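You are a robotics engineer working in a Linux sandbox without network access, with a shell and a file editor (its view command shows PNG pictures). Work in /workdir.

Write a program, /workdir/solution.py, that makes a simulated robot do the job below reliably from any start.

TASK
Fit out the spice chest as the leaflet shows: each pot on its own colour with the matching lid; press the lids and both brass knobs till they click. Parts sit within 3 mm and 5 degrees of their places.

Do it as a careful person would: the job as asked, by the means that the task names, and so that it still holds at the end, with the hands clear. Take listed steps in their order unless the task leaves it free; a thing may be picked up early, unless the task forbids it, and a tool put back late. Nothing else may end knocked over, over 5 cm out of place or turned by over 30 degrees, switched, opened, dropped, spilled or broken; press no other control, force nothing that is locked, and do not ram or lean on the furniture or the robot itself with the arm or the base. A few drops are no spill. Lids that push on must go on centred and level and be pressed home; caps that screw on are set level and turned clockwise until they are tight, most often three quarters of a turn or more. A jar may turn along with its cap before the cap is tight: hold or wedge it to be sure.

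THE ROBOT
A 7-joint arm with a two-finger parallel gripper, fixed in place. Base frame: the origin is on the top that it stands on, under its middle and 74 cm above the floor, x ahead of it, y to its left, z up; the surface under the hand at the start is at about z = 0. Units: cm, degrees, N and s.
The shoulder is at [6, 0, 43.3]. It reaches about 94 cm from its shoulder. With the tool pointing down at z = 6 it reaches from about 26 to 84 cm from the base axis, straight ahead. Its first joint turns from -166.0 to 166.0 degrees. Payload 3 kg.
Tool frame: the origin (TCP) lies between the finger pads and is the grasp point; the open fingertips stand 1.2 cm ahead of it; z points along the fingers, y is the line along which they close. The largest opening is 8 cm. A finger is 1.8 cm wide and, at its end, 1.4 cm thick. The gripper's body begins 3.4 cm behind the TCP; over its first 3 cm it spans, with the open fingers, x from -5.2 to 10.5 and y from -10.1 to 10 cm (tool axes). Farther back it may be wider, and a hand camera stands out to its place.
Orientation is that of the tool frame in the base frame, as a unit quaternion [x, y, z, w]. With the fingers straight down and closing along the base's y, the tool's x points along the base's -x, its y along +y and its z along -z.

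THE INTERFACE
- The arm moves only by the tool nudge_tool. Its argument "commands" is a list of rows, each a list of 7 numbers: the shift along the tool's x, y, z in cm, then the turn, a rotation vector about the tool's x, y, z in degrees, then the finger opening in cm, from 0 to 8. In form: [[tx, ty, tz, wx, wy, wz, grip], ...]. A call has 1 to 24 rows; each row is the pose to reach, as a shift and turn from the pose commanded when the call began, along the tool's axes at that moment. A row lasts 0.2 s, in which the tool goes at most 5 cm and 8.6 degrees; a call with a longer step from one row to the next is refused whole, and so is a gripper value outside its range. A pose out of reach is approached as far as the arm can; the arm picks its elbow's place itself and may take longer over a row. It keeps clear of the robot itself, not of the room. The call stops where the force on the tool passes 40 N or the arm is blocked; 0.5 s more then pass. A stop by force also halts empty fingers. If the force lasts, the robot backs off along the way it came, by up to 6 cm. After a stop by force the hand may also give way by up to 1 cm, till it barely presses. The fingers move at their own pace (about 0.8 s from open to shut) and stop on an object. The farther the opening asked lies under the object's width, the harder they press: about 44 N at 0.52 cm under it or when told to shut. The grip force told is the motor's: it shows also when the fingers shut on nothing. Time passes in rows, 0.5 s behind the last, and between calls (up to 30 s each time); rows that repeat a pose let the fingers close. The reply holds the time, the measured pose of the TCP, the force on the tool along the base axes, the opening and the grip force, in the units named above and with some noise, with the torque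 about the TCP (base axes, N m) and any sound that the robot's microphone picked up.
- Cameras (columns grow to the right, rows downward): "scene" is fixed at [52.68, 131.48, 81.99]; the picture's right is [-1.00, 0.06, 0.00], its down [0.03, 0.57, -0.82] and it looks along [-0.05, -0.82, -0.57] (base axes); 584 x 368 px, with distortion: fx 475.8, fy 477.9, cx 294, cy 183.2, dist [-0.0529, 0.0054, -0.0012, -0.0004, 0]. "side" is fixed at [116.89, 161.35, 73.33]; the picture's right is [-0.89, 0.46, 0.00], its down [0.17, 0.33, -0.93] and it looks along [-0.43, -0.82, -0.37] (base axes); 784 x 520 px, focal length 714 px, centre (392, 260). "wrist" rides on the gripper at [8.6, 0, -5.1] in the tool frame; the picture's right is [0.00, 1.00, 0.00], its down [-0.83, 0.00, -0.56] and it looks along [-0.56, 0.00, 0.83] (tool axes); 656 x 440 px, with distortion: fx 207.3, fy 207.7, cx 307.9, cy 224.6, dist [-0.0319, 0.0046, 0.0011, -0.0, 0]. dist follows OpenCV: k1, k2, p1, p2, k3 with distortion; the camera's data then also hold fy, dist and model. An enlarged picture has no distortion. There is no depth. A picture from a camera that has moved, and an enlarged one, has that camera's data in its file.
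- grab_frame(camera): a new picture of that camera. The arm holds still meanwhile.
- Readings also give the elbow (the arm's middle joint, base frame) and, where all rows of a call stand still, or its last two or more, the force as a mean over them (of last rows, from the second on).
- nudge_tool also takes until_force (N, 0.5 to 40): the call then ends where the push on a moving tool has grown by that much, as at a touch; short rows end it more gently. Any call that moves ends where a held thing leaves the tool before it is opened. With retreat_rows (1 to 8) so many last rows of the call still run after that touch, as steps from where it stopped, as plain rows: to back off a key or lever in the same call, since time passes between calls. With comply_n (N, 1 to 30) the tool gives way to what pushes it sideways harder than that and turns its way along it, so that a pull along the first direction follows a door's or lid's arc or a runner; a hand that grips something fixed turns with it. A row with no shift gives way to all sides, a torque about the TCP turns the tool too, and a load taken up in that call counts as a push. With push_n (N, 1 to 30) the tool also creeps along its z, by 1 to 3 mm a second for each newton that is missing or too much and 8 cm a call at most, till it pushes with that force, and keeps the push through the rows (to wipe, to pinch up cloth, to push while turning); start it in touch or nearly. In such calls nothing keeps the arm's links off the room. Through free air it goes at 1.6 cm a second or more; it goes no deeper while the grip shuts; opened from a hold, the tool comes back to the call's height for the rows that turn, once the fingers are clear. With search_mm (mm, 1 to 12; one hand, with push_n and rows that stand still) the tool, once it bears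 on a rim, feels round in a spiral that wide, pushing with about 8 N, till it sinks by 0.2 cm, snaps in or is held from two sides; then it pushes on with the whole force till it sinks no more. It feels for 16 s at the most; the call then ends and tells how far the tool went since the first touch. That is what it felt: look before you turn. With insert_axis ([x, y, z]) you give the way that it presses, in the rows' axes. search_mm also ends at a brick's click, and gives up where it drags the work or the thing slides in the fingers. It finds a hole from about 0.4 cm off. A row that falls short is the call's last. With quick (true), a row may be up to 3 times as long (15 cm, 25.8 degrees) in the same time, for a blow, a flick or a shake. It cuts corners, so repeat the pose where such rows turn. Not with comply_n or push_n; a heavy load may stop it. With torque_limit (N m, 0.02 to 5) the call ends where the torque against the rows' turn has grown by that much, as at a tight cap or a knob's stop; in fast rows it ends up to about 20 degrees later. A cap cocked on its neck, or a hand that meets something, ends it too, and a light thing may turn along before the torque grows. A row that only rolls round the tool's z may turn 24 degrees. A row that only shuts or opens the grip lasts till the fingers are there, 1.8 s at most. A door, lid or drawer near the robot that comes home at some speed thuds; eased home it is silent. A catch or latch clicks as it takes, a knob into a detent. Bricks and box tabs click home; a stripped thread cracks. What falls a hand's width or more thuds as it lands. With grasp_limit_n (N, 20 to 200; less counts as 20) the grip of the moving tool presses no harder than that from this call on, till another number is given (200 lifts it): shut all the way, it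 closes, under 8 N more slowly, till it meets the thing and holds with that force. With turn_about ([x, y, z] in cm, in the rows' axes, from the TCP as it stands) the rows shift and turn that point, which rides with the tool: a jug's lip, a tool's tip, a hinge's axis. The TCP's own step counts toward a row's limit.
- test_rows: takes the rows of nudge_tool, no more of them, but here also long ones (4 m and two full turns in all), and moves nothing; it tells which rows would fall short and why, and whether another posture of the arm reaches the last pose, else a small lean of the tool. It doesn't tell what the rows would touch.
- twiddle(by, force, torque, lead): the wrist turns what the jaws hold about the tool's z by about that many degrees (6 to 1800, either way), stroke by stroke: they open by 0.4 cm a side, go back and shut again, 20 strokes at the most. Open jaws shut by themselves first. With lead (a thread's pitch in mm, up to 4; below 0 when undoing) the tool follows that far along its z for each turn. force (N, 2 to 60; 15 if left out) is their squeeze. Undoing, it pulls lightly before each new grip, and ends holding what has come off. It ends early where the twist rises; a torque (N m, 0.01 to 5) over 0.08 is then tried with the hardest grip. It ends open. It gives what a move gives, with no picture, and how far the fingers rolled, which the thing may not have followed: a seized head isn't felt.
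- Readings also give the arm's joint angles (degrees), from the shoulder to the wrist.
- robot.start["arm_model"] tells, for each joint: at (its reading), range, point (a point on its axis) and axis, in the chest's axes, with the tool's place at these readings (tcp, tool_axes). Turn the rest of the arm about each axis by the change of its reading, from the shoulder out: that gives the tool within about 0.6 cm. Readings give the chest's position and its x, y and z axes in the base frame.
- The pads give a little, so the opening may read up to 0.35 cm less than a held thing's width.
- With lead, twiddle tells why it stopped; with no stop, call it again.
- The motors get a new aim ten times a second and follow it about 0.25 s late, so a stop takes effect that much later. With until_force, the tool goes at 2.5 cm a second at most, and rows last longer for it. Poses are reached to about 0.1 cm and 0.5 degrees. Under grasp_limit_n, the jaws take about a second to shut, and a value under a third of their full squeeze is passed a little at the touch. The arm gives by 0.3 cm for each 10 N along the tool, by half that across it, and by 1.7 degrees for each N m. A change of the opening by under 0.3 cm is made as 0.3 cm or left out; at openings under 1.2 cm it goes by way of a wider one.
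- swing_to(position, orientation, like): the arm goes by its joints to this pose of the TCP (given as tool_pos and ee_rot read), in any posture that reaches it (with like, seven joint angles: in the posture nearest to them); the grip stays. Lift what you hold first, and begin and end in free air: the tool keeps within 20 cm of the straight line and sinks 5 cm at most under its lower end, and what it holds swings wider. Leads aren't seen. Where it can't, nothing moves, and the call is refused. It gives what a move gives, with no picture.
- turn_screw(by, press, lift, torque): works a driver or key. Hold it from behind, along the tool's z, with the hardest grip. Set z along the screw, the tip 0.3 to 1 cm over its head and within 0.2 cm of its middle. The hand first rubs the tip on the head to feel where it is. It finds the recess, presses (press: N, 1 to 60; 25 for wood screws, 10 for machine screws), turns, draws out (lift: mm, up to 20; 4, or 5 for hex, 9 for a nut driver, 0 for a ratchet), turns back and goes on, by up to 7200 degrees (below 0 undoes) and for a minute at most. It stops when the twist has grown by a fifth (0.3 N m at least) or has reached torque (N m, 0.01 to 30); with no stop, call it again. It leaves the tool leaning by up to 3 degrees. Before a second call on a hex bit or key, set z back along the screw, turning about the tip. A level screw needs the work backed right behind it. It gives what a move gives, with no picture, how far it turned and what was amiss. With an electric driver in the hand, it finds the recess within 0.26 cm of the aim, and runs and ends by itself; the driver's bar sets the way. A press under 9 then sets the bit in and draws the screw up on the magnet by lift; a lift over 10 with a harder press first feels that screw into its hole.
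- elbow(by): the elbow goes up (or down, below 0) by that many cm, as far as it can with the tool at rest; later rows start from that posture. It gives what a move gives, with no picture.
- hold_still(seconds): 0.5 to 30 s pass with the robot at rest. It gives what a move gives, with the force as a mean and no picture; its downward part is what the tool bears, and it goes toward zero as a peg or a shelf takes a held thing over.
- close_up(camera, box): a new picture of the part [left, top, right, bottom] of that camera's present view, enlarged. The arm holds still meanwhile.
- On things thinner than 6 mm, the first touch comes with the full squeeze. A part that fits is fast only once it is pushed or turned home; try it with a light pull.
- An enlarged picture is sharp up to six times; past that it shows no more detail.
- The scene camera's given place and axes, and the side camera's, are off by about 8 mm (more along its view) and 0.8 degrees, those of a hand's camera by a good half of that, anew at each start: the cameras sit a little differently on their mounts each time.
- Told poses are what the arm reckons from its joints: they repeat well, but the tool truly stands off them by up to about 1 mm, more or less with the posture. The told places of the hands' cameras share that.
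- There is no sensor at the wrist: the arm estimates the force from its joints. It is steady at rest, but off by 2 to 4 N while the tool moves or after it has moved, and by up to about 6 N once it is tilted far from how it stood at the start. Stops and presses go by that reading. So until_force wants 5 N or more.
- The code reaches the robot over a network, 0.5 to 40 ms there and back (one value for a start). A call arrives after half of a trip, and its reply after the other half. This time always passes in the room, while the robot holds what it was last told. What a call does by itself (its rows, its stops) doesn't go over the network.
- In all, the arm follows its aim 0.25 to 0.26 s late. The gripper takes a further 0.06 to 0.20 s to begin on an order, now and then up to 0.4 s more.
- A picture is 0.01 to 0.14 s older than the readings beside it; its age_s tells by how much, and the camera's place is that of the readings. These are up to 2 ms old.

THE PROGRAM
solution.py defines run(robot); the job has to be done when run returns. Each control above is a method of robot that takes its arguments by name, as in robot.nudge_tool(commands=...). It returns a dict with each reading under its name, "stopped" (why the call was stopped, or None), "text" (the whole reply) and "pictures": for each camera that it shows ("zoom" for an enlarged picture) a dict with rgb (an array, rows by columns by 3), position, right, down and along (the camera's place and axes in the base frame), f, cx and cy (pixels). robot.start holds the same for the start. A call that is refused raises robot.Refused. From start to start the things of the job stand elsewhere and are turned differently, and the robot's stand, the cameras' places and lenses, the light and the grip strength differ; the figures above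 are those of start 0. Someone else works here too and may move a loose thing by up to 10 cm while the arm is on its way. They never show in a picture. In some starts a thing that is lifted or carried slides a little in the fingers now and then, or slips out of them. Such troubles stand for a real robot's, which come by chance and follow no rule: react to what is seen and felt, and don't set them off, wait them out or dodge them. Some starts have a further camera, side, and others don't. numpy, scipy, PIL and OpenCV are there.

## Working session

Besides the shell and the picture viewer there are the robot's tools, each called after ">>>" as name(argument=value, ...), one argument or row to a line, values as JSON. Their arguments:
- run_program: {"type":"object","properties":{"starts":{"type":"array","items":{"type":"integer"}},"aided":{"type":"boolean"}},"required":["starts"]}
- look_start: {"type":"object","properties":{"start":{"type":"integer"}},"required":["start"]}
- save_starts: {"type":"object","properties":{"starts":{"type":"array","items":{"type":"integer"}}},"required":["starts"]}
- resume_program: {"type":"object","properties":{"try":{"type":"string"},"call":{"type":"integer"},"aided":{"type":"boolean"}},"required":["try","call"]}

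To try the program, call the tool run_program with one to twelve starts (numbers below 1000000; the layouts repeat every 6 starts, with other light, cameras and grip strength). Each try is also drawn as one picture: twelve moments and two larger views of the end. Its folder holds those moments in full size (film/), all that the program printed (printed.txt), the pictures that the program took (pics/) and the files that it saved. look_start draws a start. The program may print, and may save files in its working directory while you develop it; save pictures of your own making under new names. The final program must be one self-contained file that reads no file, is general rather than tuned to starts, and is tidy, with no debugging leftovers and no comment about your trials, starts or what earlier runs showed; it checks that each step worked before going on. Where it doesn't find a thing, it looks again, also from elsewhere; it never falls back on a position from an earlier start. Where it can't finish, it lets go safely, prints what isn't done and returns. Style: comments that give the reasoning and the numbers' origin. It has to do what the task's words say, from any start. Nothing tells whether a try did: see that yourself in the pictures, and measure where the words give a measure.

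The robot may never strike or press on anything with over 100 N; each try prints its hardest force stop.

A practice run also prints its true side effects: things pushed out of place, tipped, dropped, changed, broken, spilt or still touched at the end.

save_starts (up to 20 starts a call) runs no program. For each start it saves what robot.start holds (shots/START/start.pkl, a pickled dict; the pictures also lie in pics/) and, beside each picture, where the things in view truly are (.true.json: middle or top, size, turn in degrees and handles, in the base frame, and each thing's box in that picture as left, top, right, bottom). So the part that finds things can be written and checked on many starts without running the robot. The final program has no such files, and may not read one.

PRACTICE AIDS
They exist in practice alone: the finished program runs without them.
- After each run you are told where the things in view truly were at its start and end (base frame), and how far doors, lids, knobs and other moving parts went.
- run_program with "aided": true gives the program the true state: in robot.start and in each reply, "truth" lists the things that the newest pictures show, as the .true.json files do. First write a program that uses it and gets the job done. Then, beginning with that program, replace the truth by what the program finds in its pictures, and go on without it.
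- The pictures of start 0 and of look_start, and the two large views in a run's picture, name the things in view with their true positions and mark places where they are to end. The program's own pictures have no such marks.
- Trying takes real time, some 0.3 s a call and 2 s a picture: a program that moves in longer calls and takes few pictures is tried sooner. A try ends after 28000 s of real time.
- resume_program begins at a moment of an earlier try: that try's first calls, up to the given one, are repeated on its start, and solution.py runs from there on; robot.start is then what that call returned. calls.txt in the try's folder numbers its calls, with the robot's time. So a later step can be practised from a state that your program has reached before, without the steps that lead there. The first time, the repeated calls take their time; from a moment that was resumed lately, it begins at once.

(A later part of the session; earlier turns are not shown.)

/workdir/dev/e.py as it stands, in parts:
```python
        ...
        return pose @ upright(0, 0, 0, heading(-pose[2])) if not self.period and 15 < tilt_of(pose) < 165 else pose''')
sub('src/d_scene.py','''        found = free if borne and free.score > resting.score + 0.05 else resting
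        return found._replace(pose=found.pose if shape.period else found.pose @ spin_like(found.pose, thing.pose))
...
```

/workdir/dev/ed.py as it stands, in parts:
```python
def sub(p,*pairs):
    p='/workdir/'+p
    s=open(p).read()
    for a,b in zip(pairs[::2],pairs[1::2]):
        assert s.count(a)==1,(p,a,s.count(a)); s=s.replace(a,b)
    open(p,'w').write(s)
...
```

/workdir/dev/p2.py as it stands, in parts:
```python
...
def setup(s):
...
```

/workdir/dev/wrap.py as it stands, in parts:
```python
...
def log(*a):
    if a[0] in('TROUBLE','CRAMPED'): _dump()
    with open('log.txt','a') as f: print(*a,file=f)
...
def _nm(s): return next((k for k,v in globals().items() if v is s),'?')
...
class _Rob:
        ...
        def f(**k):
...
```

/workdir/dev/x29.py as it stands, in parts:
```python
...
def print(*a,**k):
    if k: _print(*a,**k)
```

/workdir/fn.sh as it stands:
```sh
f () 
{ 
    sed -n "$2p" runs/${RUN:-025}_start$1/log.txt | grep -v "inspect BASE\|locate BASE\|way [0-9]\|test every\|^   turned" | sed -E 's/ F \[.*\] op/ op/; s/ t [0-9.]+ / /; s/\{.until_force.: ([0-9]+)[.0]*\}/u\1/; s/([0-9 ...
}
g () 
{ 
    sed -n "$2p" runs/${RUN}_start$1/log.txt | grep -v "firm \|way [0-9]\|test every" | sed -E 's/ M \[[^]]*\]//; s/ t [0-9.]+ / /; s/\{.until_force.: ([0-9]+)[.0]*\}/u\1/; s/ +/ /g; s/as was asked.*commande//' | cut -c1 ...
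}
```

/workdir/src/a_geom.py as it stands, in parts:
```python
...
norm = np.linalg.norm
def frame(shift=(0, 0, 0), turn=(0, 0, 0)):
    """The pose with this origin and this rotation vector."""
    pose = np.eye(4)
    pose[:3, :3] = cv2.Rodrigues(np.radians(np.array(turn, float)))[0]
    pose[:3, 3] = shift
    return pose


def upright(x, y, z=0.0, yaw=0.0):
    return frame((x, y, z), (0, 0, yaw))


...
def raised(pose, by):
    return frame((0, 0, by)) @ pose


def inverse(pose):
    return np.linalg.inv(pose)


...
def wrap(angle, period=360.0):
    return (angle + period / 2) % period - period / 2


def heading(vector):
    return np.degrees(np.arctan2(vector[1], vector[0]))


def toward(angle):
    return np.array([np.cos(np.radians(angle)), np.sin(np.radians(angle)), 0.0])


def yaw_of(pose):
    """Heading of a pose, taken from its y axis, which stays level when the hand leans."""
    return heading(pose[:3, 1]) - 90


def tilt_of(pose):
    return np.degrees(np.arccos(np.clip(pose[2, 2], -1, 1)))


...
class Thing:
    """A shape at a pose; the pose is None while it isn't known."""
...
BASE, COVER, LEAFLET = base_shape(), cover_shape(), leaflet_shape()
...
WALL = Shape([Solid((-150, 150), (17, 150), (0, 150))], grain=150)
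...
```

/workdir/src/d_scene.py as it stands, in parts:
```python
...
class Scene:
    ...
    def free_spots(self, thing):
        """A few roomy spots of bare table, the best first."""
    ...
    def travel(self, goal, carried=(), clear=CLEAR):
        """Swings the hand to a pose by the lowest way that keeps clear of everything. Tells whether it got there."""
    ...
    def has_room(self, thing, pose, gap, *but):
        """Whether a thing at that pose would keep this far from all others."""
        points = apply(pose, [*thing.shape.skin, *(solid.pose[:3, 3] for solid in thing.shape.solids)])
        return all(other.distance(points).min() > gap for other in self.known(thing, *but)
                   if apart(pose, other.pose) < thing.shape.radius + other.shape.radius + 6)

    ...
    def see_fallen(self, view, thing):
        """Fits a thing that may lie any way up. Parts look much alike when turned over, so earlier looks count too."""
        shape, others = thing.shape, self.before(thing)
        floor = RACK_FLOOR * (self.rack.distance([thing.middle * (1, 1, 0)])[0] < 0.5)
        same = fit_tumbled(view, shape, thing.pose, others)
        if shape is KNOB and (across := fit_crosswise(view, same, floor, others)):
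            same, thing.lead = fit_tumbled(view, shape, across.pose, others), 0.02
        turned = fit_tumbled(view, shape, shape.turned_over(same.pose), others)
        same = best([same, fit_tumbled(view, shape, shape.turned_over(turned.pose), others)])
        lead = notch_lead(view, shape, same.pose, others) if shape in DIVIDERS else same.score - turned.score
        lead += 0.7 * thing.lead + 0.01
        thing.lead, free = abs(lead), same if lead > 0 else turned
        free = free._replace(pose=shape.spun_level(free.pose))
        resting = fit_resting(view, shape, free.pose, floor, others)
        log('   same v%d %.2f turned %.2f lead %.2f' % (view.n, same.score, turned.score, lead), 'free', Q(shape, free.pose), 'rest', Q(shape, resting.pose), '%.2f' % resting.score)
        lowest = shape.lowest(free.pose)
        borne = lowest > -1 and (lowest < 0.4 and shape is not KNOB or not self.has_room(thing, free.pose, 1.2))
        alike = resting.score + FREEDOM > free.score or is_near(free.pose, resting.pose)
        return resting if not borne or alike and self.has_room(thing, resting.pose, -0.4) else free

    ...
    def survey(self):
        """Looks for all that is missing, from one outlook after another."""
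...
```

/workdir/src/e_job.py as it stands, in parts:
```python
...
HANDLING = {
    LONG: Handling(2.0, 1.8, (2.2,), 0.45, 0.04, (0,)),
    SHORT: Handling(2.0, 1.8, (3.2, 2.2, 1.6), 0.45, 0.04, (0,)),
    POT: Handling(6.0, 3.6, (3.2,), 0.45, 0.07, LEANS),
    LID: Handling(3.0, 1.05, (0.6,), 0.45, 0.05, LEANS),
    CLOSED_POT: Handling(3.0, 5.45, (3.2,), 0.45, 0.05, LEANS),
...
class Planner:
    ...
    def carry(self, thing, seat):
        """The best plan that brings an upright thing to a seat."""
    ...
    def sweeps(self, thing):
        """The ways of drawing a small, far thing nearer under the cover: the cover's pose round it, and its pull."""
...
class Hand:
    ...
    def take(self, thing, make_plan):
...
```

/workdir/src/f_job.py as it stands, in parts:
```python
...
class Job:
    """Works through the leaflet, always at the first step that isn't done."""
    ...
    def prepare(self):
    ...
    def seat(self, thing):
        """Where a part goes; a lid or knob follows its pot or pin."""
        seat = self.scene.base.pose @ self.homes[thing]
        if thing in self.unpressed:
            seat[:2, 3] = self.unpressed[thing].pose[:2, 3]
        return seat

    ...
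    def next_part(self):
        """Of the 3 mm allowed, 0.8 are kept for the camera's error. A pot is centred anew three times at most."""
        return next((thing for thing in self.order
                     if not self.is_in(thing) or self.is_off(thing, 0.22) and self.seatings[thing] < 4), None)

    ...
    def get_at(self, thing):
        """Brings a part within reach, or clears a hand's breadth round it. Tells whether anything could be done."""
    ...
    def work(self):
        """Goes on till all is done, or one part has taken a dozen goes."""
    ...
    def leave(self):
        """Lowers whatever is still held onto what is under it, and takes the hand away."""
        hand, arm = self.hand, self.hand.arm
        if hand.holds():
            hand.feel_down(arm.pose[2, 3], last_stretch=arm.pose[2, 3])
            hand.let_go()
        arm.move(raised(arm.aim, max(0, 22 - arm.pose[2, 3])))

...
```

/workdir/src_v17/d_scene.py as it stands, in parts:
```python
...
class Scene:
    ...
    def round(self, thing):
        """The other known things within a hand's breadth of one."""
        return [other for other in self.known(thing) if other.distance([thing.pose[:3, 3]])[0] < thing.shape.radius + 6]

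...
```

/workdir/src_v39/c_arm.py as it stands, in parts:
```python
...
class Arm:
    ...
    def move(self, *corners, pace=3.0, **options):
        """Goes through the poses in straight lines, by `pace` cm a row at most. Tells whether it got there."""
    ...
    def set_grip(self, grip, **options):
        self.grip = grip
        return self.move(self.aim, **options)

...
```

```bash
cd /workdir/dev; cat > q3.py <<'EOF'
from lib import *
import lib
from p2 import setup
lib.log=lambda *a:0
for L in range(6):
    job,S=setup(L); A=S.arm
    fs=[f for f in sorted(glob.glob('/workdir/runs/0[234]*_start*/state*.pkl')) if int(f.split('start')[1].split('/')[0])%6==L]
    st=pickle.load(open(fs[-1],'rb'))
    S.leaflet.pose=[t[2] for t in st['things'] if t[1]=='LEAFLET'][0]; S.wall=Thing(WALL,S.leaflet.pose); S.things.append(S.wall)
    for d in S.dividers: S.things.remove(d)
    print('L',L,{c:round(norm((p.middle-A.shoulder)[:2])) for c,p in S.pots.items()})
    for c,p in S.pots.items():
        old=p.pose; away=(p.middle-A.shoulder)[:2]
        if norm(away)>77:
            out=[]
            for d,t in ((10,0),(10,-35),(10,35),(8,0)):
                p.pose=frame(d*toward(heading(away)+t))@old
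                t0=time.time(); sw=list(job.planner.sweeps(p))
                free=[round(wrap(yaw_of(f)-heading((p.middle-A.shoulder)))) for f,pl in sw if all(S.has_room(S.cover,q,1.5,p) for q in (f,pl@f))]
                out.append('r%.1f n%d free%s %.0fs'%(norm((p.middle-A.shoulder)[:2]),len(sw),free[:3],time.time()-t0)+(' c%.1f l%.0f'%((pl:=job.planner.carry(S.cover,sw[0][0])).cost,180-tilt_of(pl.grasp)) if sw else ''))
            print('  ',c,out)
        S.things.remove(p); p.pose=old
EOF
python3 q3.py
```

```text
L 0 {'brown': 83, 'yellow': 67, 'red': 75, 'black': 75, 'green': 70, 'white': 75}
   brown ['r93.3 n0 free[] 1s', 'r91.7 n1 free[] 1s c3.4 l28', 'r91.7 n1 free[] 1s c8.5 l42', 'r91.3 n1 free[] 1s c8.6 l42']
L 1 {'brown': 79, 'yellow': 50, 'red': 71, 'black': 63, 'green': 57, 'white': 75}
   brown ['r89.4 n6 free[] 3s c3.1 l28', 'r87.8 n7 free[] 2s c1.3 l10', 'r87.8 n7 free[] 2s c1.3 l10', 'r87.4 n8 free[] 2s c1.3 l10']
L 2 {'brown': 85, 'yellow': 67, 'red': 75, 'black': 67, 'green': 67, 'white': 78}
   brown ['r94.6 n0 free[] 2s', 'r92.9 n1 free[] 2s c8.1 l42', 'r92.9 n2 free[] 2s c5.8 l42', 'r92.6 n2 free[] 2s c3.2 l28']
   white ['r87.8 n7 free[0, -10, 10] 2s c1.3 l10', 'r86.2 n9 free[0, -10, 10] 1s c1.3 l10', 'r86.2 n9 free[0, -10, 10] 1s c1.3 l10', 'r85.8 n9 free[0, -10, 10] 1s c0.2 l0']
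L 3 {'brown': 83, 'yellow': 56, 'red': 75, 'black': 71, 'green': 67, 'white': 86}
   brown ['r92.9 n1 free[] 2s c8.2 l42', 'r91.3 n4 free[0, 10] 2s c3.1 l28', 'r91.3 n3 free[] 3s c3.3 l28', 'r90.9 n3 free[10] 2s c3.4 l28']
   white ['r95.7 n0 free[] 3s', 'r94.1 n2 free[0, -10] 3s c4.4 l42', 'r94.1 n2 free[0, -10] 3s c4.4 l42', 'r93.7 n2 free[0, -10] 3s c4.4 l42']
L 4 {'brown': 85, 'yellow': 63, 'red': 77, 'black': 74, 'green': 66, 'white': 77}
   brown ['r94.8 n0 free[] 3s', 'r93.2 n2 free[] 2s c5.8 l42', 'r93.2 n3 free[] 3s c3.0 l28', 'r92.8 n4 free[] 3s c3.0 l28']
   white ['r87.1 n8 free[0, -10, 10] 2s c1.3 l10', 'r85.5 n9 free[0, -10, 10] 1s c0.2 l0', 'r85.5 n9 free[0, -10, 10] 1s c0.2 l0', 'r85.1 n9 free[0, -10, 10] 1s c0.2 l0']
L 5 {'brown': 81, 'yellow': 64, 'red': 79, 'black': 73, 'green': 71, 'white': 81}
   brown ['r90.6 n3 free[] 2s c3.2 l28', 'r89.0 n3 free[] 2s c3.7 l28', 'r89.0 n5 free[] 3s c1.3 l10', 'r88.6 n4 free[] 2s c1.3 l10']
   red ['r88.5 n3 free[10] 1s c1.3 l10', 'r86.9 n4 free[0, 10, 20] 1s c1.3 l10', 'r86.9 n5 free[30] 1s c1.3 l10', 'r86.5 n4 free[30] 1s c1.3 l10']
   white ['r91.1 n5 free[0, -10, 10] 3s c2.9 l28', 'r89.5 n5 free[0, -10, -20] 3s c2.9 l28', 'r89.5 n5 free[0, -10, -20] 3s c2.9 l28', 'r89.1 n5 free[0, -10, -20] 3s c2.9 l28']
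```

>>> run_program(
  starts=[77,81,62,75],
)

```text
start 77: the program ran to its end; ended at 1127 s after 789 calls; force stops 0; side effects: none; picture: runs/046_start77/film.png
truly, at the start (base frame, cm): teak chest base middle [50.2, -18.6, 3.0], turned 172.0 degrees; long divider middle [21.9, -40.3, 2.1], turned -176.0 degrees; short divider middle [21.2, -32.4, 2.1], turned -176.0 degrees; short divider middle [21.5, -36.3, 2.1], turned -176.0 degrees; brown spice pot middle [82.4, -26.1, 2.5], turned 176.0 degrees; red spice pot middle [76.1, -35.4, 2.5], turned -160.0 degrees; yellow spice pot middle [69.6, -8.9, 2.5], turned -171.0 degrees; green spice pot middle [72.5, -24.1, 2.5], turned 179.0 degrees; black spice pot middle [78.5, -11.7, 2.5], turned -160.0 degrees; chest cover middle [54.4, -38.8, 3.9], turned 171.0 degrees; white spice pot middle [86.9, -5.5, 2.5], turned -176.0 degrees; red pot lid middle [23.1, -7.7, 1.1], turned -169.0 degrees; brown pot lid middle [38.4, -3.2, 1.1], turned -143.0 degrees; white pot lid middle [22.6, -25.3, 1.1], turned -164.0 degrees; green pot lid middle [22.9, -15.9, 1.1], turned 164.0 degrees; black pot lid middle [29.8, -22.9, 1.1], turned 180.0 degrees
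truly, at the end (base frame, cm): teak chest base middle [50.2, -18.6, 3.0], turned 172.0 degrees; long divider middle [50.2, -18.5, 3.6], turned 172.0 degrees; short divider middle [47.0, -18.1, 3.6], turned -98.0 degrees; short divider middle [53.4, -19.0, 3.6], turned -98.0 degrees; brown spice pot middle [43.4, -20.9, 4.5], turned 19.0 degrees; red spice pot middle [56.2, -22.7, 4.5], turned 178.0 degrees; yellow spice pot middle [49.9, -21.8, 4.5], turned 152.0 degrees; green spice pot middle [50.8, -15.4, 4.5], turned -158.0 degrees; black spice pot middle [44.3, -14.5, 4.5], turned -108.0 degrees; chest cover middle [50.1, -18.6, 8.1], turned 172.0 degrees; white spice pot middle [57.1, -16.2, 4.5], turned 56.0 degrees; red pot lid middle [56.2, -22.7, 7.5], turned -177.0 degrees; brown pot lid middle [43.4, -20.9, 7.5], turned -151.0 degrees; white pot lid middle [57.1, -16.2, 7.5], turned -112.0 degrees; green pot lid middle [50.8, -15.4, 7.5], turned -158.0 degrees; black pot lid middle [44.3, -14.5, 7.5], turned 172.0 degrees
second short divider: it has slid in the fingers
The spice chest is fitted out.

start 81: the program ran to its end; ended at 1226 s after 775 calls; force stops 0; side effects: none; picture: runs/046_start81/film.png
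truly, at the start (base frame, cm): teak chest base middle [48.1, 20.8, 3.0], turned -139.0 degrees; long divider middle [41.9, -13.7, 2.1], turned -136.0 degrees; short divider middle [36.3, -7.9, 2.1], turned -136.0 degrees; short divider middle [39.1, -10.8, 2.1], turned -136.0 degrees; brown spice pot middle [82.6, 31.8, 2.5], turned -140.0 degrees; red spice pot middle [70.9, 38.0, 2.5], turned -140.0 degrees; yellow spice pot middle [47.2, 38.0, 2.5], turned -134.0 degrees; green spice pot middle [61.4, 37.5, 2.5], turned -125.0 degrees; black spice pot middle [56.8, 49.2, 2.5], turned -113.0 degrees; chest cover middle [65.3, 7.7, 3.9], turned -133.0 degrees; white spice pot middle [72.2, 54.4, 2.5], turned -159.0 degrees; red pot lid middle [20.4, -1.9, 1.1], turned -111.0 degrees; brown pot lid middle [30.8, 11.2, 1.1], turned -125.0 degrees; white pot lid middle [33.6, 0.0, 1.1], turned -136.0 degrees; green pot lid middle [27.2, 21.6, 1.1], turned -156.0 degrees; black pot lid middle [38.7, 4.4, 1.1], turned -135.0 degrees
truly, at the end (base frame, cm): teak chest base middle [48.1, 20.8, 3.0], turned -139.0 degrees; long divider middle [48.2, 20.8, 3.6], turned -138.0 degrees; short divider middle [50.6, 23.0, 3.6], turned -49.0 degrees; short divider middle [45.7, 18.6, 3.6], turned -48.0 degrees; brown spice pot middle [45.5, 14.2, 4.5], turned 51.0 degrees; red spice pot middle [55.3, 22.8, 4.5], turned -174.0 degrees; yellow spice pot middle [50.3, 18.5, 4.5], turned 178.0 degrees; green spice pot middle [46.1, 23.3, 4.5], turned -128.0 degrees; black spice pot middle [41.0, 19.1, 4.5], turned -71.0 degrees; chest cover middle [48.2, 20.8, 8.1], turned -139.0 degrees; white spice pot middle [51.0, 27.7, 4.5], turned -25.0 degrees; red pot lid middle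 [55.3, 22.8, 7.5], turned -70.0 degrees; brown pot lid middle [45.5, 14.2, 7.5], turned -143.0 degrees; white pot lid middle [51.0, 27.7, 7.5], turned -95.0 degrees; green pot lid middle [46.1, 23.3, 7.5], turned -145.0 degrees; black pot lid middle [41.0, 19.1, 7.5], turned -153.0 degrees
white pot: things aren't as they were last seen
The spice chest is fitted out.

start 62: the program ran to its end; ended at 1020 s after 710 calls; force stops 0; side effects: none; picture: runs/046_start62/film.png
truly, at the start (base frame, cm): teak chest base middle [49.7, 20.6, 3.0], turned -141.0 degrees; long divider middle [42.4, -12.4, 2.1], turned -148.0 degrees; short divider middle [38.2, -5.6, 2.1], turned -148.0 degrees; short divider middle [40.3, -9.0, 2.1], turned -148.0 degrees; brown spice pot middle [79.6, 41.7, 2.5], turned -165.0 degrees; red spice pot middle [76.7, 25.5, 2.5], turned -120.0 degrees; yellow spice pot middle [60.1, 39.8, 2.5], turned -133.0 degrees; green spice pot middle [64.1, 33.2, 2.5], turned -148.0 degrees; black spice pot middle [53.0, 47.9, 2.5], turned -105.0 degrees; chest cover middle [64.9, 7.9, 3.9], turned -137.0 degrees; white spice pot middle [61.2, 54.8, 2.5], turned -130.0 degrees; red pot lid middle [19.4, 0.3, 1.1], turned -148.0 degrees; brown pot lid middle [31.9, 26.0, 1.1], turned -164.0 degrees; white pot lid middle [33.4, -0.2, 1.1], turned -124.0 degrees; green pot lid middle [20.1, 11.2, 1.1], turned -170.0 degrees; black pot lid middle [36.9, 6.3, 1.1], turned -131.0 degrees
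truly, at the end (base frame, cm): teak chest base middle [49.7, 20.6, 3.0], turned -141.0 degrees; long divider middle [49.7, 20.6, 3.6], turned -141.0 degrees; short divider middle [52.3, 22.6, 3.6], turned -51.0 degrees; short divider middle [47.3, 18.5, 3.6], turned -51.0 degrees; brown spice pot middle [46.8, 14.0, 4.5], turned 10.0 degrees; red spice pot middle [57.0, 22.2, 4.5], turned -140.0 degrees; yellow spice pot middle [51.9, 18.1, 4.5], turned 175.0 degrees; green spice pot middle [47.7, 23.1, 4.5], turned -140.0 degrees; black spice pot middle [42.7, 19.0, 4.5], turned -66.0 degrees; chest cover middle [49.7, 20.6, 8.1], turned -141.0 degrees; white spice pot middle [52.9, 27.3, 4.5], turned -135.0 degrees; red pot lid middle [57.0, 22.2, 7.5], turned -123.0 degrees; brown pot lid middle [46.8, 14.0, 7.5], turned -80.0 degrees; white pot lid middle [52.9, 27.3, 7.5], turned -85.0 degrees; green pot lid middle [47.7, 23.1, 7.5], turned -161.0 degrees; black pot lid middle [42.7, 19.0, 7.5], turned -137.0 degrees
The spice chest is fitted out.

start 75: the program ran to its end; ended at 1118 s after 747 calls; force stops 0; side effects: none; picture: runs/046_start75/film.png
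truly, at the start (base frame, cm): teak chest base middle [48.2, 20.8, 3.0], turned -139.0 degrees; long divider middle [41.9, -13.7, 2.1], turned -136.0 degrees; short divider middle [36.3, -8.0, 2.1], turned -136.0 degrees; short divider middle [39.1, -10.8, 2.1], turned -136.0 degrees; brown spice pot middle [82.6, 31.7, 2.5], turned -140.0 degrees; red spice pot middle [70.9, 38.0, 2.5], turned -140.0 degrees; yellow spice pot middle [47.2, 37.9, 2.5], turned -134.0 degrees; green spice pot middle [61.4, 37.4, 2.5], turned -125.0 degrees; black spice pot middle [56.8, 49.2, 2.5], turned -113.0 degrees; chest cover middle [65.3, 7.7, 3.9], turned -133.0 degrees; white spice pot middle [72.2, 54.3, 2.5], turned -159.0 degrees; red pot lid middle [20.4, -2.0, 1.1], turned -111.0 degrees; brown pot lid middle [30.8, 11.2, 1.1], turned -125.0 degrees; white pot lid middle [33.6, 0.0, 1.1], turned -136.0 degrees; green pot lid middle [27.2, 21.6, 1.1], turned -156.0 degrees; black pot lid middle [38.7, 4.4, 1.1], turned -135.0 degrees
truly, at the end (base frame, cm): teak chest base middle [48.2, 20.8, 3.0], turned -139.0 degrees; long divider middle [48.2, 20.8, 3.6], turned -139.0 degrees; short divider middle [50.6, 22.9, 3.6], turned -49.0 degrees; short divider middle [45.7, 18.6, 3.6], turned -49.0 degrees; brown spice pot middle [45.6, 14.2, 4.5], turned 48.0 degrees; red spice pot middle [55.2, 22.7, 4.5], turned 165.0 degrees; yellow spice pot middle [50.4, 18.5, 4.5], turned 178.0 degrees; green spice pot middle [46.0, 23.2, 4.5], turned -128.0 degrees; black spice pot middle [41.1, 19.0, 4.5], turned -71.0 degrees; chest cover middle [48.2, 20.8, 8.1], turned -139.0 degrees; white spice pot middle [50.9, 27.6, 4.5], turned 64.0 degrees; red pot lid middle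 [55.2, 22.7, 7.5], turned -70.0 degrees; brown pot lid middle [45.6, 14.2, 7.5], turned -144.0 degrees; white pot lid middle [50.9, 27.6, 7.5], turned -95.0 degrees; green pot lid middle [46.0, 23.2, 7.5], turned -144.0 degrees; black pot lid middle [41.1, 19.0, 7.5], turned -154.0 degrees
red pot: it slipped out of the fingers
cover: it slipped out of the fingers
The spice chest is fitted out.
```

```bash
cd /workdir; export RUN=046; . ./fn.sh; n=$(grep -n DRAW runs/046_start81/log.txt | head -1 | cut -d: -f1); echo $n; g 81 $((n-3)),$((n+40)) 170; grep -c CLOSED runs/046_*/log.txt; grep -h "SEATED.* pot" runs/046_*/log.txt | wc -l
```

```text
448
 #343 swing 0 (66.03 41.52 30.94 y34.7 l12.1) F [1.0, 0.6, -0.1] op 6.03 0.1 [34 51 2 57 -1 84 0] 
 fit v183 search POT (78.20 53.15 0.00 y-0.00 t0.0) s0.87 v1.00 d [ 0.04 0.03 0. -0. -0. -0. ]
CRAMPED white pot
DRAW white pot (78.20 53.15 0.00 y-0.00 t0.0) (72.80 49.18 1.25 y36.35 t0.0) (67.44 45.24 1.25 y36.35 t0.0)
PLAN cover (65.35 7.58 -0.00 y47.04 t0.0) 3.1 (72.80 49.18 1.25 y-143.65 t0.0) (72.68 49.10 8.43 y-143.7 l28.0) (65.45 7.68 7.18 y47.0 l28.0)
 #346 nudge 1 (66.03 41.51 31.07 y34.7 l12.1) F [1.2, 1.5, -0.4] op 3.81 0.1 
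 #347 swing 0 (67.71 10.25 13.38 y46.9 l28.0) F [0.5, 1.0, 0.1] op 3.81 0.1 [ 14 51 0 84 -16 69 -25] 
 fit v185 locate COVER (65.33 7.60 -0.00 y46.96 t0.0) s0.90 v0.86 d [-0. 0.03 -0. -0. -0. -0.08]
 #351 nudge 15 u12 (65.45 7.77 7.18 y46.9 l27.9) F [0.9, 2.1, -0.1] op 3.81 0.2 
 fit v186 locate COVER (65.33 7.59 -0.03 y46.97 t0.0) s0.88 v0.59 d [-0.01 -0. -0.03 0.02 0.03 0.01]
 #353 nudge 1 (65.43 7.75 7.18 y46.9 l28.0) F [0.6, 4.0, 1.6] op 2.11 37.0 
HOLD [ 0.1 -0.1 0.07 0.09 0.06 -0.06] (65.32 7.48 -0.02 y46.98 t0.1)
 #355 nudge 5 (65.36 7.66 14.12 y46.9 l28.1) F [-0.6, 0.8, -4.4] op 2.11 37.1 
HOLD [ 0.09 -0.08 0.05 -0.04 -0.06 -0.05] (65.24 7.42 6.93 y46.93 t0.1)
 #357 swing 0 (65.27 7.67 18.95 y47.0 l28.1) F [0.9, 1.2, -3.3] op 2.11 37.3 [ 12 40 -1 95 -16 69 -26] 
 #358 swing 0 (67.28 45.04 18.98 y-144.0 l28.2) F [-0.3, 2.3, -3.2] op 2.11 37.1 [ 36 47 0 96 0 9 -179] 
 #359 swing 0 (67.32 45.02 15.54 y-144.0 l28.3) F [3.0, 1.5, -4.3] op 2.11 36.3 [ 36 52 0 94 -1 6 -179] 
HOLD [ 0.12 0.06 0.13 -0.02 -0.07 -0.04] (67.64 45.16 8.30 y-143.95 t0.3)
 #361 nudge 24 u12 (72.63 48.95 15.12 y-144.0 l28.2) F [4.2, 2.0, -2.0] op 2.11 36.8 
 #362 nudge 24 u12 (72.40 48.77 8.40 y-144.0 l28.2) F [2.4, 1.4, -2.5] op 2.11 36.7 
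 #363 nudge 22 u12 (67.28 45.00 8.40 y-144.0 l28.2) F [2.8, 2.2, -4.4] op 2.11 36.9 
 #364 nudge 7 (67.33 45.00 15.46 y-144.0 l28.2) F [4.1, 3.0, -3.3] op 2.11 37.1 
 #365 swing 0 (67.30 45.03 19.01 y-144.0 l28.2) F [2.3, 1.3, -3.2] op 2.11 37.0 [ 36 47 0 96 -2 9 -178] 
 #366 swing 0 (65.35 7.44 19.00 y47.1 l28.1) F [-1.0, 1.8, -2.1] op 2.11 37.1 [ 12 40 -1 95 -17 69 -26] 
 #367 swing 0 (65.34 7.55 14.15 y47.2 l28.1) F [0.6, 2.8, -2.9] op 2.11 37.2 [ 12 45 -1 94 -17 65 -25] 
 #368 nudge 24 u9 (65.37 7.53 9.47 y47.2 l28.1) F [0.5, 0.5, -2.4] op 2.11 37.0 
 #369 nudge 1 u9 (65.35 7.51 9.29 y47.2 l28.1) F [-0.1, 1.1, -1.7] op 2.11 37.3 
 #370 nudge 24 u9 (65.34 7.52 7.61 y47.2 l28.0) F [1.6, 2.5, -2.2] op 2.11 37.1 
 #371 nudge 12 u9 (65.35 7.55 7.18 y47.2 l28.1) F [2.3, 2.8, -1.7] op 2.11 36.6 row 12: touch d po 
 #372 nudge 1 (65.36 7.55 7.19 y47.2 l28.1) F [2.2, 2.8, 1.1] op 3.81 0.1 
 #373 nudge 3 (67.57 9.94 13.35 y47.2 l28.1) F [0.4, 2.4, -1.1] op 3.81 0.0 
 same v190 0.92 turned 0.93 lead 0.04 free (65.3 7.2 3.8 h47 e0 t0) rest (65.3 7.2 3.8 h47 e0 t0) 0.89
 #375 nudge 6 (67.60 9.88 30.99 y47.2 l28.1) F [0.1, 1.1, -0.7] op 3.81 0.1 
 #376 swing 0 (42.66 -9.88 31.00 y-15.3 l30.1) F [0.1, 0.6, -0.3] op 3.81 0.1 [-11 -1 -4 136 0 74 0] 
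 fit v192 follow_rack RACK (36.57 -8.21 -0.00 y44.17 t0.0) s0.58 v1.00 d [ 0.02 0. -0. 0. -0. -0.02]
 fit v192 follow_rack RACK (39.35 -11.08 -0.00 y44.10 t0.0) s0.77 v1.00 d [-0.03 -0.04 -0. 0. -0. 1.6 ]
runs/046_start62/log.txt:15
runs/046_start75/log.txt:12
runs/046_start77/log.txt:12
runs/046_start81/log.txt:15
29
```

```bash
cd /workdir; export RUN=046; . ./fn.sh; grep -h "CLOSED\|SEATED.* pot" runs/046_start81/log.txt | tail -22 | cut -c1-130; n=$(grep -n "TROUBLE cover" runs/046_start75/log.txt | head -1 | cut -d: -f1); f 75 $((n-3)),$((n+70)) 150 | grep -v "CLOSED\|nudge\|swing" | head -30
```

```text
SEATED brown pot [ 0.04 -0.05  0.   -0.    0.    0.  ]
SEATED yellow pot [ 0.13 -0.02  0.   -0.   -0.   -0.01]
SEATED red pot [ 0.07 -0.02  0.   -0.   -0.    0.  ]
SEATED black pot [0.03 0.03 0.   0.   0.   0.01]
SEATED green pot [ 0.04 -0.01  0.    0.    0.   -0.  ]
SEATED white pot [ 0.11 -0.04  0.   -0.   -0.   -0.01]
   fit v284 locate CLOSED_POT (45.62 14.00 1.96 y41.41 t0.0) s0.90 v1.00 d [-0.04  0.02  0.    0.   -0.   -0.  ]
   fit v285 locate CLOSED_POT (50.60 18.35 1.96 y41.42 t0.0) s0.88 v1.00 d [ 0.02 -0.01  0.    0.    0.    0.  ]
   fit v286 locate CLOSED_POT (55.39 22.64 1.96 y41.41 t0.0) s0.83 v0.98 d [0.03 0.02 0.   0.   0.   0.  ]
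   fit v287 locate CLOSED_POT (41.10 18.93 1.96 y41.40 t0.0) s0.90 v1.00 d [ 0.01  0.03  0.   -0.   -0.   -0.  ]
   fit v288 locate CLOSED_POT (46.21 23.22 1.96 y41.41 t0.0) s0.87 v1.00 d [ 0.02 -0.    0.   -0.    0.   -0.  ]
   fit v289 locate CLOSED_POT (51.11 27.53 1.96 y41.41 t0.0) s0.80 v1.00 d [-0.05 -0.01  0.   -0.    0.   -0.  ]
   fit v291 locate CLOSED_POT (50.58 18.38 1.96 y41.40 t0.0) s0.80 v1.00 d [ 0.    0.03  0.   -0.    0.   -0.02]
   fit v292 locate CLOSED_POT (50.59 18.34 2.01 y41.40 t0.1) s0.87 v0.81 d [-0.02 -0.04  0.05 -0.08  0.09 -0.01]
   fit v300 locate CLOSED_POT (50.43 18.36 1.95 y41.46 t0.0) s0.76 v0.98 d [ 0.07  0.02  0.   -0.    0.   -0.02]
SEATED yellow pot [ 0.07  0.02  0.   -0.    0.   -0.02]
   fit v303 locate CLOSED_POT (45.64 14.02 1.95 y41.40 t0.0) s0.90 v1.00 d [-0. -0.  0.  0. -0. -0.]
   fit v304 locate CLOSED_POT (50.42 18.35 1.95 y41.40 t0.0) s0.86 v1.00 d [-0.02  0.02  0.    0.    0.    0.  ]
   fit v305 locate CLOSED_POT (55.41 22.64 1.95 y41.40 t0.0) s0.85 v1.00 d [-0.01 -0.02  0.    0.    0.    0.  ]
   fit v306 locate CLOSED_POT (41.12 18.93 1.95 y41.39 t0.0) s0.89 v1.00 d [-0.   -0.02  0.   -0.   -0.   -0.01]
   fit v307 locate CLOSED_POT (46.23 23.22 1.95 y41.40 t0.0) s0.88 v1.00 d [-0.01 -0.01  0.   -0.    0.   -0.  ]
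   fit v308 locate CLOSED_POT (51.13 27.54 1.95 y41.40 t0.0) s0.79 v1.00 d [-0.   -0.01  0.   -0.    0.   -0.  ]
HOLD [-0.0 0.0 0.0 0.0 0.2 0.3 ] (65.1 7.7 -0.0 y47.2 t0.1)
 #594 hold_ 0 {'seconds': 1.5} (65.2 7.7 12.3 y47.5 l-0.0) op 0.0 29.4 
TROUBLE cover it slipped out of the fingers (65.2 7.7 12.3 y47.5 l-0.3) 0.0
 fit v298 follow_rack RACK (39.1 -10.9 -0.0 y44.4 t0.0) s0.7 v1.0 d [-0.0 0.0 -0. 0. -0. 0.04]
 fit v298 follow_rack RACK (39.5 -11.2 -0.0 y45.8 t0.0) s0.4 v1.0 d [ 0.0 -0.1 -0. 0. -0. 0.88]
 fit v298 follow_rack RACK (41.9 -13.7 -0.0 y44.5 t0.0) s0.5 v1.0 d [-0.0 -0.0 -0. 0. -0. -0.46]
 fit v298 follow_rack RACK (36.3 -8.0 0.0 y44.4 t0.0) s0.5 v1.0 d [-0.0 0.0 0. 0. -0. 1.98]
 fit v298 follow_rack RACK (39.1 -10.9 0.0 y35.1 t0.0) s0.3 v1.0 d [-0.0 0.0 0. -0. -0. 0.1 ]
 fit v298 follow_rack RACK (39.2 -10.8 0.0 y54.0 t0.0) s0.3 v1.0 d [ 0.0 0.0 0. 0. 0. -1. ]
 fit v298 follow_rack RACK (36.2 -8.3 0.0 y51.7 t0.0) s0.2 v1.0 d [-0.0 -0.0 0. 0. -0. -0.75]
 fit v298 follow_rack RACK (45.2 -16.9 0.0 y44.7 t0.0) s0.3 v0.9 d [ 0.0 -0.0 0. 0. -0. -2.74]
 fit v298 follow_rack RACK (42.7 -13.5 0.0 y54.2 t0.0) s0.2 v1.0 d [ 0.1 -0.0 0. 0. -0. -0.72]
RACK v298 (39.1 -10.9 -0.0 y44.4 t0.0) 0.7 [-0.0 0.0 -0. 0. -0. 0.04]
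 same v301 0.8 turned 0.4 lead 0.4 free (65.0 7.6 3.8 h47 e0 t0) rest (65.0 7.6 3.8 h47 e0 t0) 0.89
FALLEN (65.0 7.6 3.8 h47 e0 t0) s0.8 v1.00
 same v303 0.9 turned 0.5 lead 0.4 free (65.1 7.6 3.9 h47 e0 t0) rest (65.1 7.6 3.9 h47 e0 t0) 0.90
FALLEN (65.1 7.6 3.9 h47 e0 t0) s0.9 v1.00
PLAN cover (65.0 7.6 0.0 y46.9 t0.0) 0.4 (48.1 20.8 4.1 y41.5 t0.0) (48.1 20.8 11.0 y41.5 l-0.0) (65.0 7.6 6.9 y47.0 l-0.0)
 same v306 0.8 turned 0.0 lead 0.8 free (65.0 7.6 3.8 h47 e-0 t0) rest (65.0 7.6 3.8 h47 e-0 t0) 0.77
 fit v307 locate COVER (64.9 7.5 -0.0 y47.2 t0.2) s0.7 v0.7 d [-0.0 0.0 -0.0 0.1 0.0 -0.01]
 firm 0.7 0.7 loose 0.7 0.7 v308 
HOLD [ 0.0 0.0 0.0 -0.1 0.1 0.08] (65.0 7.5 -0.0 y47.2 t0.1)
 firm 0.7 0.7 loose 0.7 0.7 v309 
HOLD [ 0.0 0.0 0.0 -0.1 0.1 0.09] (64.9 7.5 6.9 y47.2 t0.2)
 firm 0.7 0.7 loose 0.7 0.7 v310 
HOLD [-0.0 0.0 0.0 -0.1 0.0 0.1 ] (48.1 20.9 15.4 y41.4 t0.1)
 firm 0.7 0.7 loose 0.7 0.7 v312 
HOLD [-0.0 0.0 0.0 -0.0 0.0 0.12] (48.1 20.8 8.7 y41.4 t0.1)
MISS 0.066 [ 0.0 0.0 -4.6 0.1 -0.0 0.05]
 firm 0.8 0.7 loose 0.8 0.7 v313 
```

```bash
cd /workdir; python3 - <<'EOF'
import sys; sys.path.insert(0,'/workdir/dev')
from ed import *
sub('src/d_scene.py','''        lead += 0.7 * thing.lead + 0.01
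''','''        lead += 0.7 * thing.lead + (1 if shape is COVER else 0.01)         # the cover is too broad to turn over
''')
EOF
cat dev/x22.py; cat > dev/x30.py <<'EOF'
def _run(robot):
    global EASY_REACH
    job=Job(robot); S=job.scene; H=job.hand; A=S.arm
    job.prepare(); S.survey()
    p=S.pots['brown']; EASY_REACH=norm((p.middle-A.shoulder)[:2])-5
    HANDLING[COVER]=HANDLING[COVER]._replace(leans=(42,))
    for k in range(7):
        try:
            S.survey()
            if norm((p.middle-A.shoulder)[:2])<EASY_REACH+2: break
            log('X get_at',job.get_at(p))
        except job.troubles as e: log('X trouble',e); H.free()
    log('X r',norm((p.middle-A.shoulder)[:2]),EASY_REACH)
    EASY_REACH=83
    job.order=[*S.dividers,p,S.pots['yellow'],S.lids['brown']]
    job.work(); log('X closed',_nm(p.shape))
    for shift in ((0,0,-2),(1.2,0.5,0),None):
        if job.next_part(): break
        H.take(p,lambda:job.planner.carry(p,job.seat(p)))
        if shift: A.move(frame(shift)@A.aim)
        else: H.travel(raised(S.free_spots(p)[0]@upright(0,0,0,yaw_of(p.pose))@frame(turn=(0,35,0)),7)@inverse(H.hold))
        A.set_grip(3); A.set_grip(0); job.shaken=True; job.seatings.clear(); log('X DROP',shift)
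        job.work(); log('X back',job.next_part() is None)
    job.leave()
EOF
./build.sh dev/x30.py
```

```text
RATE={'divider':.8,'pot':.5,'lid':.4,'cover':.5,'knob':.6}
def _run(robot):
    job=Job(robot); S,H,A=job.scene,job.hand,job.scene.arm
    rng=np.random.default_rng(int(time.time()*1e6)%1000000)
    todo={t:max(0,rng.uniform(-.7,1)) for t in job.order if rng.random()<RATE[t.name.split()[-1]]}
    swing=A.swing; dropped={}
    def sw(pose,joints=None):
        th=H.load
        if th in todo and joints is not None:
            f=todo.pop(th); j=A.joints+f*(joints-A.joints)
            if f: swing(A.forward(j)[0],j)
            for _ in range(50):
                g=frame(A.aim[:3,3],rng.uniform(0,8 if th is S.cover else 25 if th.shape.period else 50)*toward(rng.uniform(0,360)))@frame(-A.aim[:3,3])@A.aim
                if job.planner.crowding(th,g,5)<.3 and A.strain(g)<3 and S.has_room(th,g@H.hold,.5): A.move(g); break
            A.set_grip(H.plan.opening); log('DROP',th.name,'f%.2f'%f,P(A.pose@H.hold),'#%d'%robot.n); A.set_grip(0); dropped[th]=robot.n
            return False
        return swing(pose,joints)
    A.swing=sw
    for _ in range(6):
        try: job.work(); res='STUCK'
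        except Missing as e: res='MISSING '+str(e)
        th=job.next_part()
        if th is None: break
        log('RESULT',th.name,res,P(th.pose),'#%d'%robot.n)
        job.leave(); H.load=None; job.shaken=False
        for t in {th,*S.missing()}:
            gone=[t]+[l for l,p in job.unpressed.items() if p is t]+(S.knobs if t is S.cover else [])
            job.order=[o for o in job.order if o not in gone]
            if t in S.parts: S.parts.remove(t)
            if t.pose is None:
                S.things.remove(t)
                for k in (S.pots,S.lids):
                    for c in [c for c in k if k[c] is t]: del k[c]
    log('SUMMARY',[(t.name,t in S.fitted) for t in dropped])
    job.leave()
def print(*a,**k):
    if k: _print(*a,**k)
2181 solution.py
```

>>> run_program(
  starts=[0,2,4,5],
  aided=true,
)

```text
start 0: the program ran to its end; ended at 1661 s after 1015 calls; force stops 0; side effects: none; picture: runs/047_start0/film.png
truly, at the start (base frame, cm): teak chest base middle [50.6, 21.3, 3.0], turned -138.0 degrees; long divider middle [49.4, -14.1, 2.1], turned -144.0 degrees; short divider middle [44.7, -7.6, 2.1], turned -144.0 degrees; short divider middle [47.0, -10.8, 2.1], turned -144.0 degrees; brown spice pot middle [83.3, 31.0, 2.5], turned -164.0 degrees; red spice pot middle [76.9, 23.7, 2.5], turned -171.0 degrees; yellow spice pot middle [59.3, 40.9, 2.5], turned -132.0 degrees; green spice pot middle [68.7, 30.7, 2.5], turned -132.0 degrees; black spice pot middle [67.2, 43.1, 2.5], turned -133.0 degrees; chest cover middle [63.6, 7.5, 3.9], turned -134.0 degrees; white spice pot middle [57.6, 54.1, 2.5], turned -165.0 degrees; red pot lid middle [21.1, 0.2, 1.1], turned -111.0 degrees; brown pot lid middle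 [29.5, 23.9, 1.1], turned -163.0 degrees; white pot lid middle [30.0, -2.4, 1.1], turned -136.0 degrees; green pot lid middle [26.7, 6.8, 1.1], turned -140.0 degrees; black pot lid middle [37.3, 5.7, 1.1], turned -169.0 degrees
truly, at the end (base frame, cm): teak chest base middle [50.6, 21.3, 3.0], turned -138.0 degrees; long divider middle [50.6, 21.3, 3.6], turned -138.0 degrees; short divider middle [52.9, 23.5, 3.6], turned -48.0 degrees; short divider middle [48.2, 19.2, 3.6], turned -48.0 degrees; brown spice pot middle [48.0, 14.6, 5.2], turned 18.0 degrees; red spice pot middle [37.5, 37.0, 2.5], turned -142.0 degrees; yellow spice pot middle [52.8, 18.9, 4.5], turned -165.0 degrees; green spice pot middle [68.7, 30.7, 2.5], turned -132.0 degrees; black spice pot middle [67.2, 43.1, 2.5], turned -133.0 degrees; chest cover middle [63.6, 7.5, 3.9], turned -134.0 degrees; white spice pot middle [57.6, 54.1, 2.5], turned -165.0 degrees; red pot lid middle [21.1, 0.2, 1.1], turned -111.0 degrees; brown pot lid middle [46.1, 12.9, 6.6], turned 176.0 degrees; white pot lid middle [30.0, -2.4, 1.1], turned -136.0 degrees; green pot lid middle [26.7, 6.8, 1.1], turned -140.0 degrees; black pot lid middle [37.3, 5.7, 1.1], turned -169.0 degrees
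second short divider: it has slid in the fingers
second short divider: it slipped out of the fingers
<run_path>.Missing: the brown pot isn't to be seen

start 2: the program ran to its end; ended at 1097 s after 667 calls; force stops 0; side effects: none; picture: runs/047_start2/film.png
truly, at the start (base frame, cm): teak chest base middle [49.7, 20.6, 3.0], turned -141.0 degrees; long divider middle [42.4, -12.4, 2.1], turned -148.0 degrees; short divider middle [38.2, -5.6, 2.1], turned -148.0 degrees; short divider middle [40.3, -9.0, 2.1], turned -148.0 degrees; brown spice pot middle [79.6, 41.7, 2.5], turned -165.0 degrees; red spice pot middle [76.7, 25.5, 2.5], turned -120.0 degrees; yellow spice pot middle [60.1, 39.8, 2.5], turned -133.0 degrees; green spice pot middle [64.1, 33.3, 2.5], turned -148.0 degrees; black spice pot middle [53.0, 47.9, 2.5], turned -105.0 degrees; chest cover middle [64.9, 7.9, 3.9], turned -137.0 degrees; white spice pot middle [61.2, 54.8, 2.5], turned -130.0 degrees; red pot lid middle [19.4, 0.3, 1.1], turned -148.0 degrees; brown pot lid middle [31.9, 26.0, 1.1], turned -164.0 degrees; white pot lid middle [33.4, -0.2, 1.1], turned -124.0 degrees; green pot lid middle [20.1, 11.2, 1.1], turned -170.0 degrees; black pot lid middle [36.9, 6.3, 1.1], turned -131.0 degrees
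truly, at the end (base frame, cm): teak chest base middle [49.7, 20.6, 3.0], turned -141.0 degrees; long divider middle [49.7, 20.6, 3.6], turned -141.0 degrees; short divider middle [52.2, 22.6, 3.6], turned -51.0 degrees; short divider middle [47.1, 18.5, 3.6], turned -51.0 degrees; brown spice pot middle [46.5, 14.1, 4.5], turned 22.0 degrees; red spice pot middle [76.7, 25.5, 2.5], turned -120.0 degrees; yellow spice pot middle [51.9, 18.1, 4.5], turned 176.0 degrees; green spice pot middle [49.7, 41.5, 2.5], turned -133.0 degrees; black spice pot middle [39.7, 38.0, 2.5], turned -105.0 degrees; chest cover middle [64.8, 7.8, 3.9], turned -137.0 degrees; white spice pot middle [38.2, 29.4, 2.5], turned -129.0 degrees; red pot lid middle [19.4, 0.3, 1.1], turned -148.0 degrees; brown pot lid middle [46.5, 14.1, 7.5], turned 84.0 degrees; white pot lid middle [33.4, -0.2, 1.1], turned -124.0 degrees; green pot lid middle [20.1, 11.2, 1.1], turned -170.0 degrees; black pot lid middle [36.9, 6.3, 1.1], turned -131.0 degrees
<run_path>.Missing: the brown pot isn't to be seen

start 4: the program ran to its end; ended at 1209 s after 700 calls; force stops 0; side effects: none; picture: runs/047_start4/film.png
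truly, at the start (base frame, cm): teak chest base middle [48.8, 20.3, 3.0], turned -135.0 degrees; long divider middle [42.1, -13.3, 2.1], turned -145.0 degrees; short divider middle [37.5, -6.7, 2.1], turned -145.0 degrees; short divider middle [39.8, -10.0, 2.1], turned -145.0 degrees; brown spice pot middle [77.8, 45.1, 2.5], turned -119.0 degrees; red spice pot middle [73.4, 36.3, 2.5], turned -104.0 degrees; yellow spice pot middle [53.1, 41.7, 2.5], turned -144.0 degrees; green spice pot middle [59.4, 38.0, 2.5], turned -135.0 degrees; black spice pot middle [67.0, 41.4, 2.5], turned -138.0 degrees; chest cover middle [63.3, 10.5, 3.9], turned -139.0 degrees; white spice pot middle [64.1, 50.7, 2.5], turned -133.0 degrees; red pot lid middle [18.6, 14.1, 1.1], turned -167.0 degrees; brown pot lid middle [35.6, 26.8, 1.1], turned -168.0 degrees; white pot lid middle [32.6, 0.2, 1.1], turned -130.0 degrees; green pot lid middle [24.9, 3.2, 1.1], turned -113.0 degrees; black pot lid middle [39.3, 4.2, 1.1], turned -132.0 degrees
truly, at the end (base frame, cm): teak chest base middle [48.8, 20.3, 3.0], turned -135.0 degrees; long divider middle [48.8, 20.3, 3.6], turned -135.0 degrees; short divider middle [51.1, 22.6, 3.6], turned -45.0 degrees; short divider middle [46.5, 18.1, 3.6], turned -45.0 degrees; brown spice pot middle [46.6, 13.5, 4.5], turned 72.0 degrees; red spice pot middle [56.0, -5.7, 2.5], turned 151.0 degrees; yellow spice pot middle [51.1, 18.0, 4.5], turned 170.0 degrees; green spice pot middle [49.9, -2.2, 2.5], turned -165.0 degrees; black spice pot middle [41.9, 35.9, 2.5], turned -138.0 degrees; chest cover middle [63.3, 10.5, 3.9], turned -139.0 degrees; white spice pot middle [47.9, -23.0, 2.5], turned 137.0 degrees; red pot lid middle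 [18.6, 14.1, 1.1], turned -167.0 degrees; brown pot lid middle [46.6, 13.5, 7.5], turned -124.0 degrees; white pot lid middle [32.6, 0.2, 1.1], turned -130.0 degrees; green pot lid middle [24.9, 3.2, 1.1], turned -113.0 degrees; black pot lid middle [39.3, 4.2, 1.1], turned -132.0 degrees
<run_path>.Missing: the brown pot isn't to be seen

start 5: the program ran to its end; ended at 400 s after 328 calls; force stops 0; side effects: none; picture: runs/047_start5/film.png
truly, at the start (base frame, cm): teak chest base middle [50.2, -18.6, 3.0], turned 172.0 degrees; long divider middle [21.8, -40.3, 2.1], turned -176.0 degrees; short divider middle [21.2, -32.4, 2.1], turned -176.0 degrees; short divider middle [21.5, -36.3, 2.1], turned -176.0 degrees; brown spice pot middle [82.3, -26.1, 2.5], turned 176.0 degrees; red spice pot middle [76.1, -35.4, 2.5], turned -160.0 degrees; yellow spice pot middle [69.5, -8.9, 2.5], turned -171.0 degrees; green spice pot middle [72.5, -24.1, 2.5], turned 179.0 degrees; black spice pot middle [78.5, -11.7, 2.5], turned -160.0 degrees; chest cover middle [54.4, -38.8, 3.9], turned 171.0 degrees; white spice pot middle [86.9, -5.5, 2.5], turned -176.0 degrees; red pot lid middle [23.1, -7.7, 1.1], turned -169.0 degrees; brown pot lid middle [38.4, -3.2, 1.1], turned -143.0 degrees; white pot lid middle [22.6, -25.3, 1.1], turned -164.0 degrees; green pot lid middle [22.9, -15.9, 1.1], turned 164.0 degrees; black pot lid middle [29.8, -22.9, 1.1], turned 180.0 degrees
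truly, at the end (base frame, cm): teak chest base middle [50.2, -18.6, 3.0], turned 172.0 degrees; long divider middle [50.2, -18.6, 3.6], turned 172.0 degrees; short divider middle [46.9, -18.2, 3.6], turned -98.0 degrees; short divider middle [53.3, -19.1, 3.6], turned -98.0 degrees; brown spice pot middle [43.3, -20.9, 4.5], turned 19.0 degrees; red spice pot middle [19.1, -51.5, 2.5], turned 126.0 degrees; yellow spice pot middle [49.8, -21.9, 4.5], turned 166.0 degrees; green spice pot middle [50.2, -1.4, 2.5], turned -151.0 degrees; black spice pot middle [78.5, -11.7, 2.5], turned -160.0 degrees; chest cover middle [46.4, -40.3, 3.9], turned 172.0 degrees; white spice pot middle [86.9, -5.5, 2.5], turned -176.0 degrees; red pot lid middle [23.1, -7.7, 1.1], turned -169.0 degrees; brown pot lid middle [43.3, -20.9, 7.5], turned -151.0 degrees; white pot lid middle [22.6, -25.3, 1.1], turned -164.0 degrees; green pot lid middle [22.9, -15.9, 1.1], turned 164.0 degrees; black pot lid middle [29.8, -22.9, 1.1], turned 180.0 degrees
<run_path>.Trouble: things aren't as they were last seen
```

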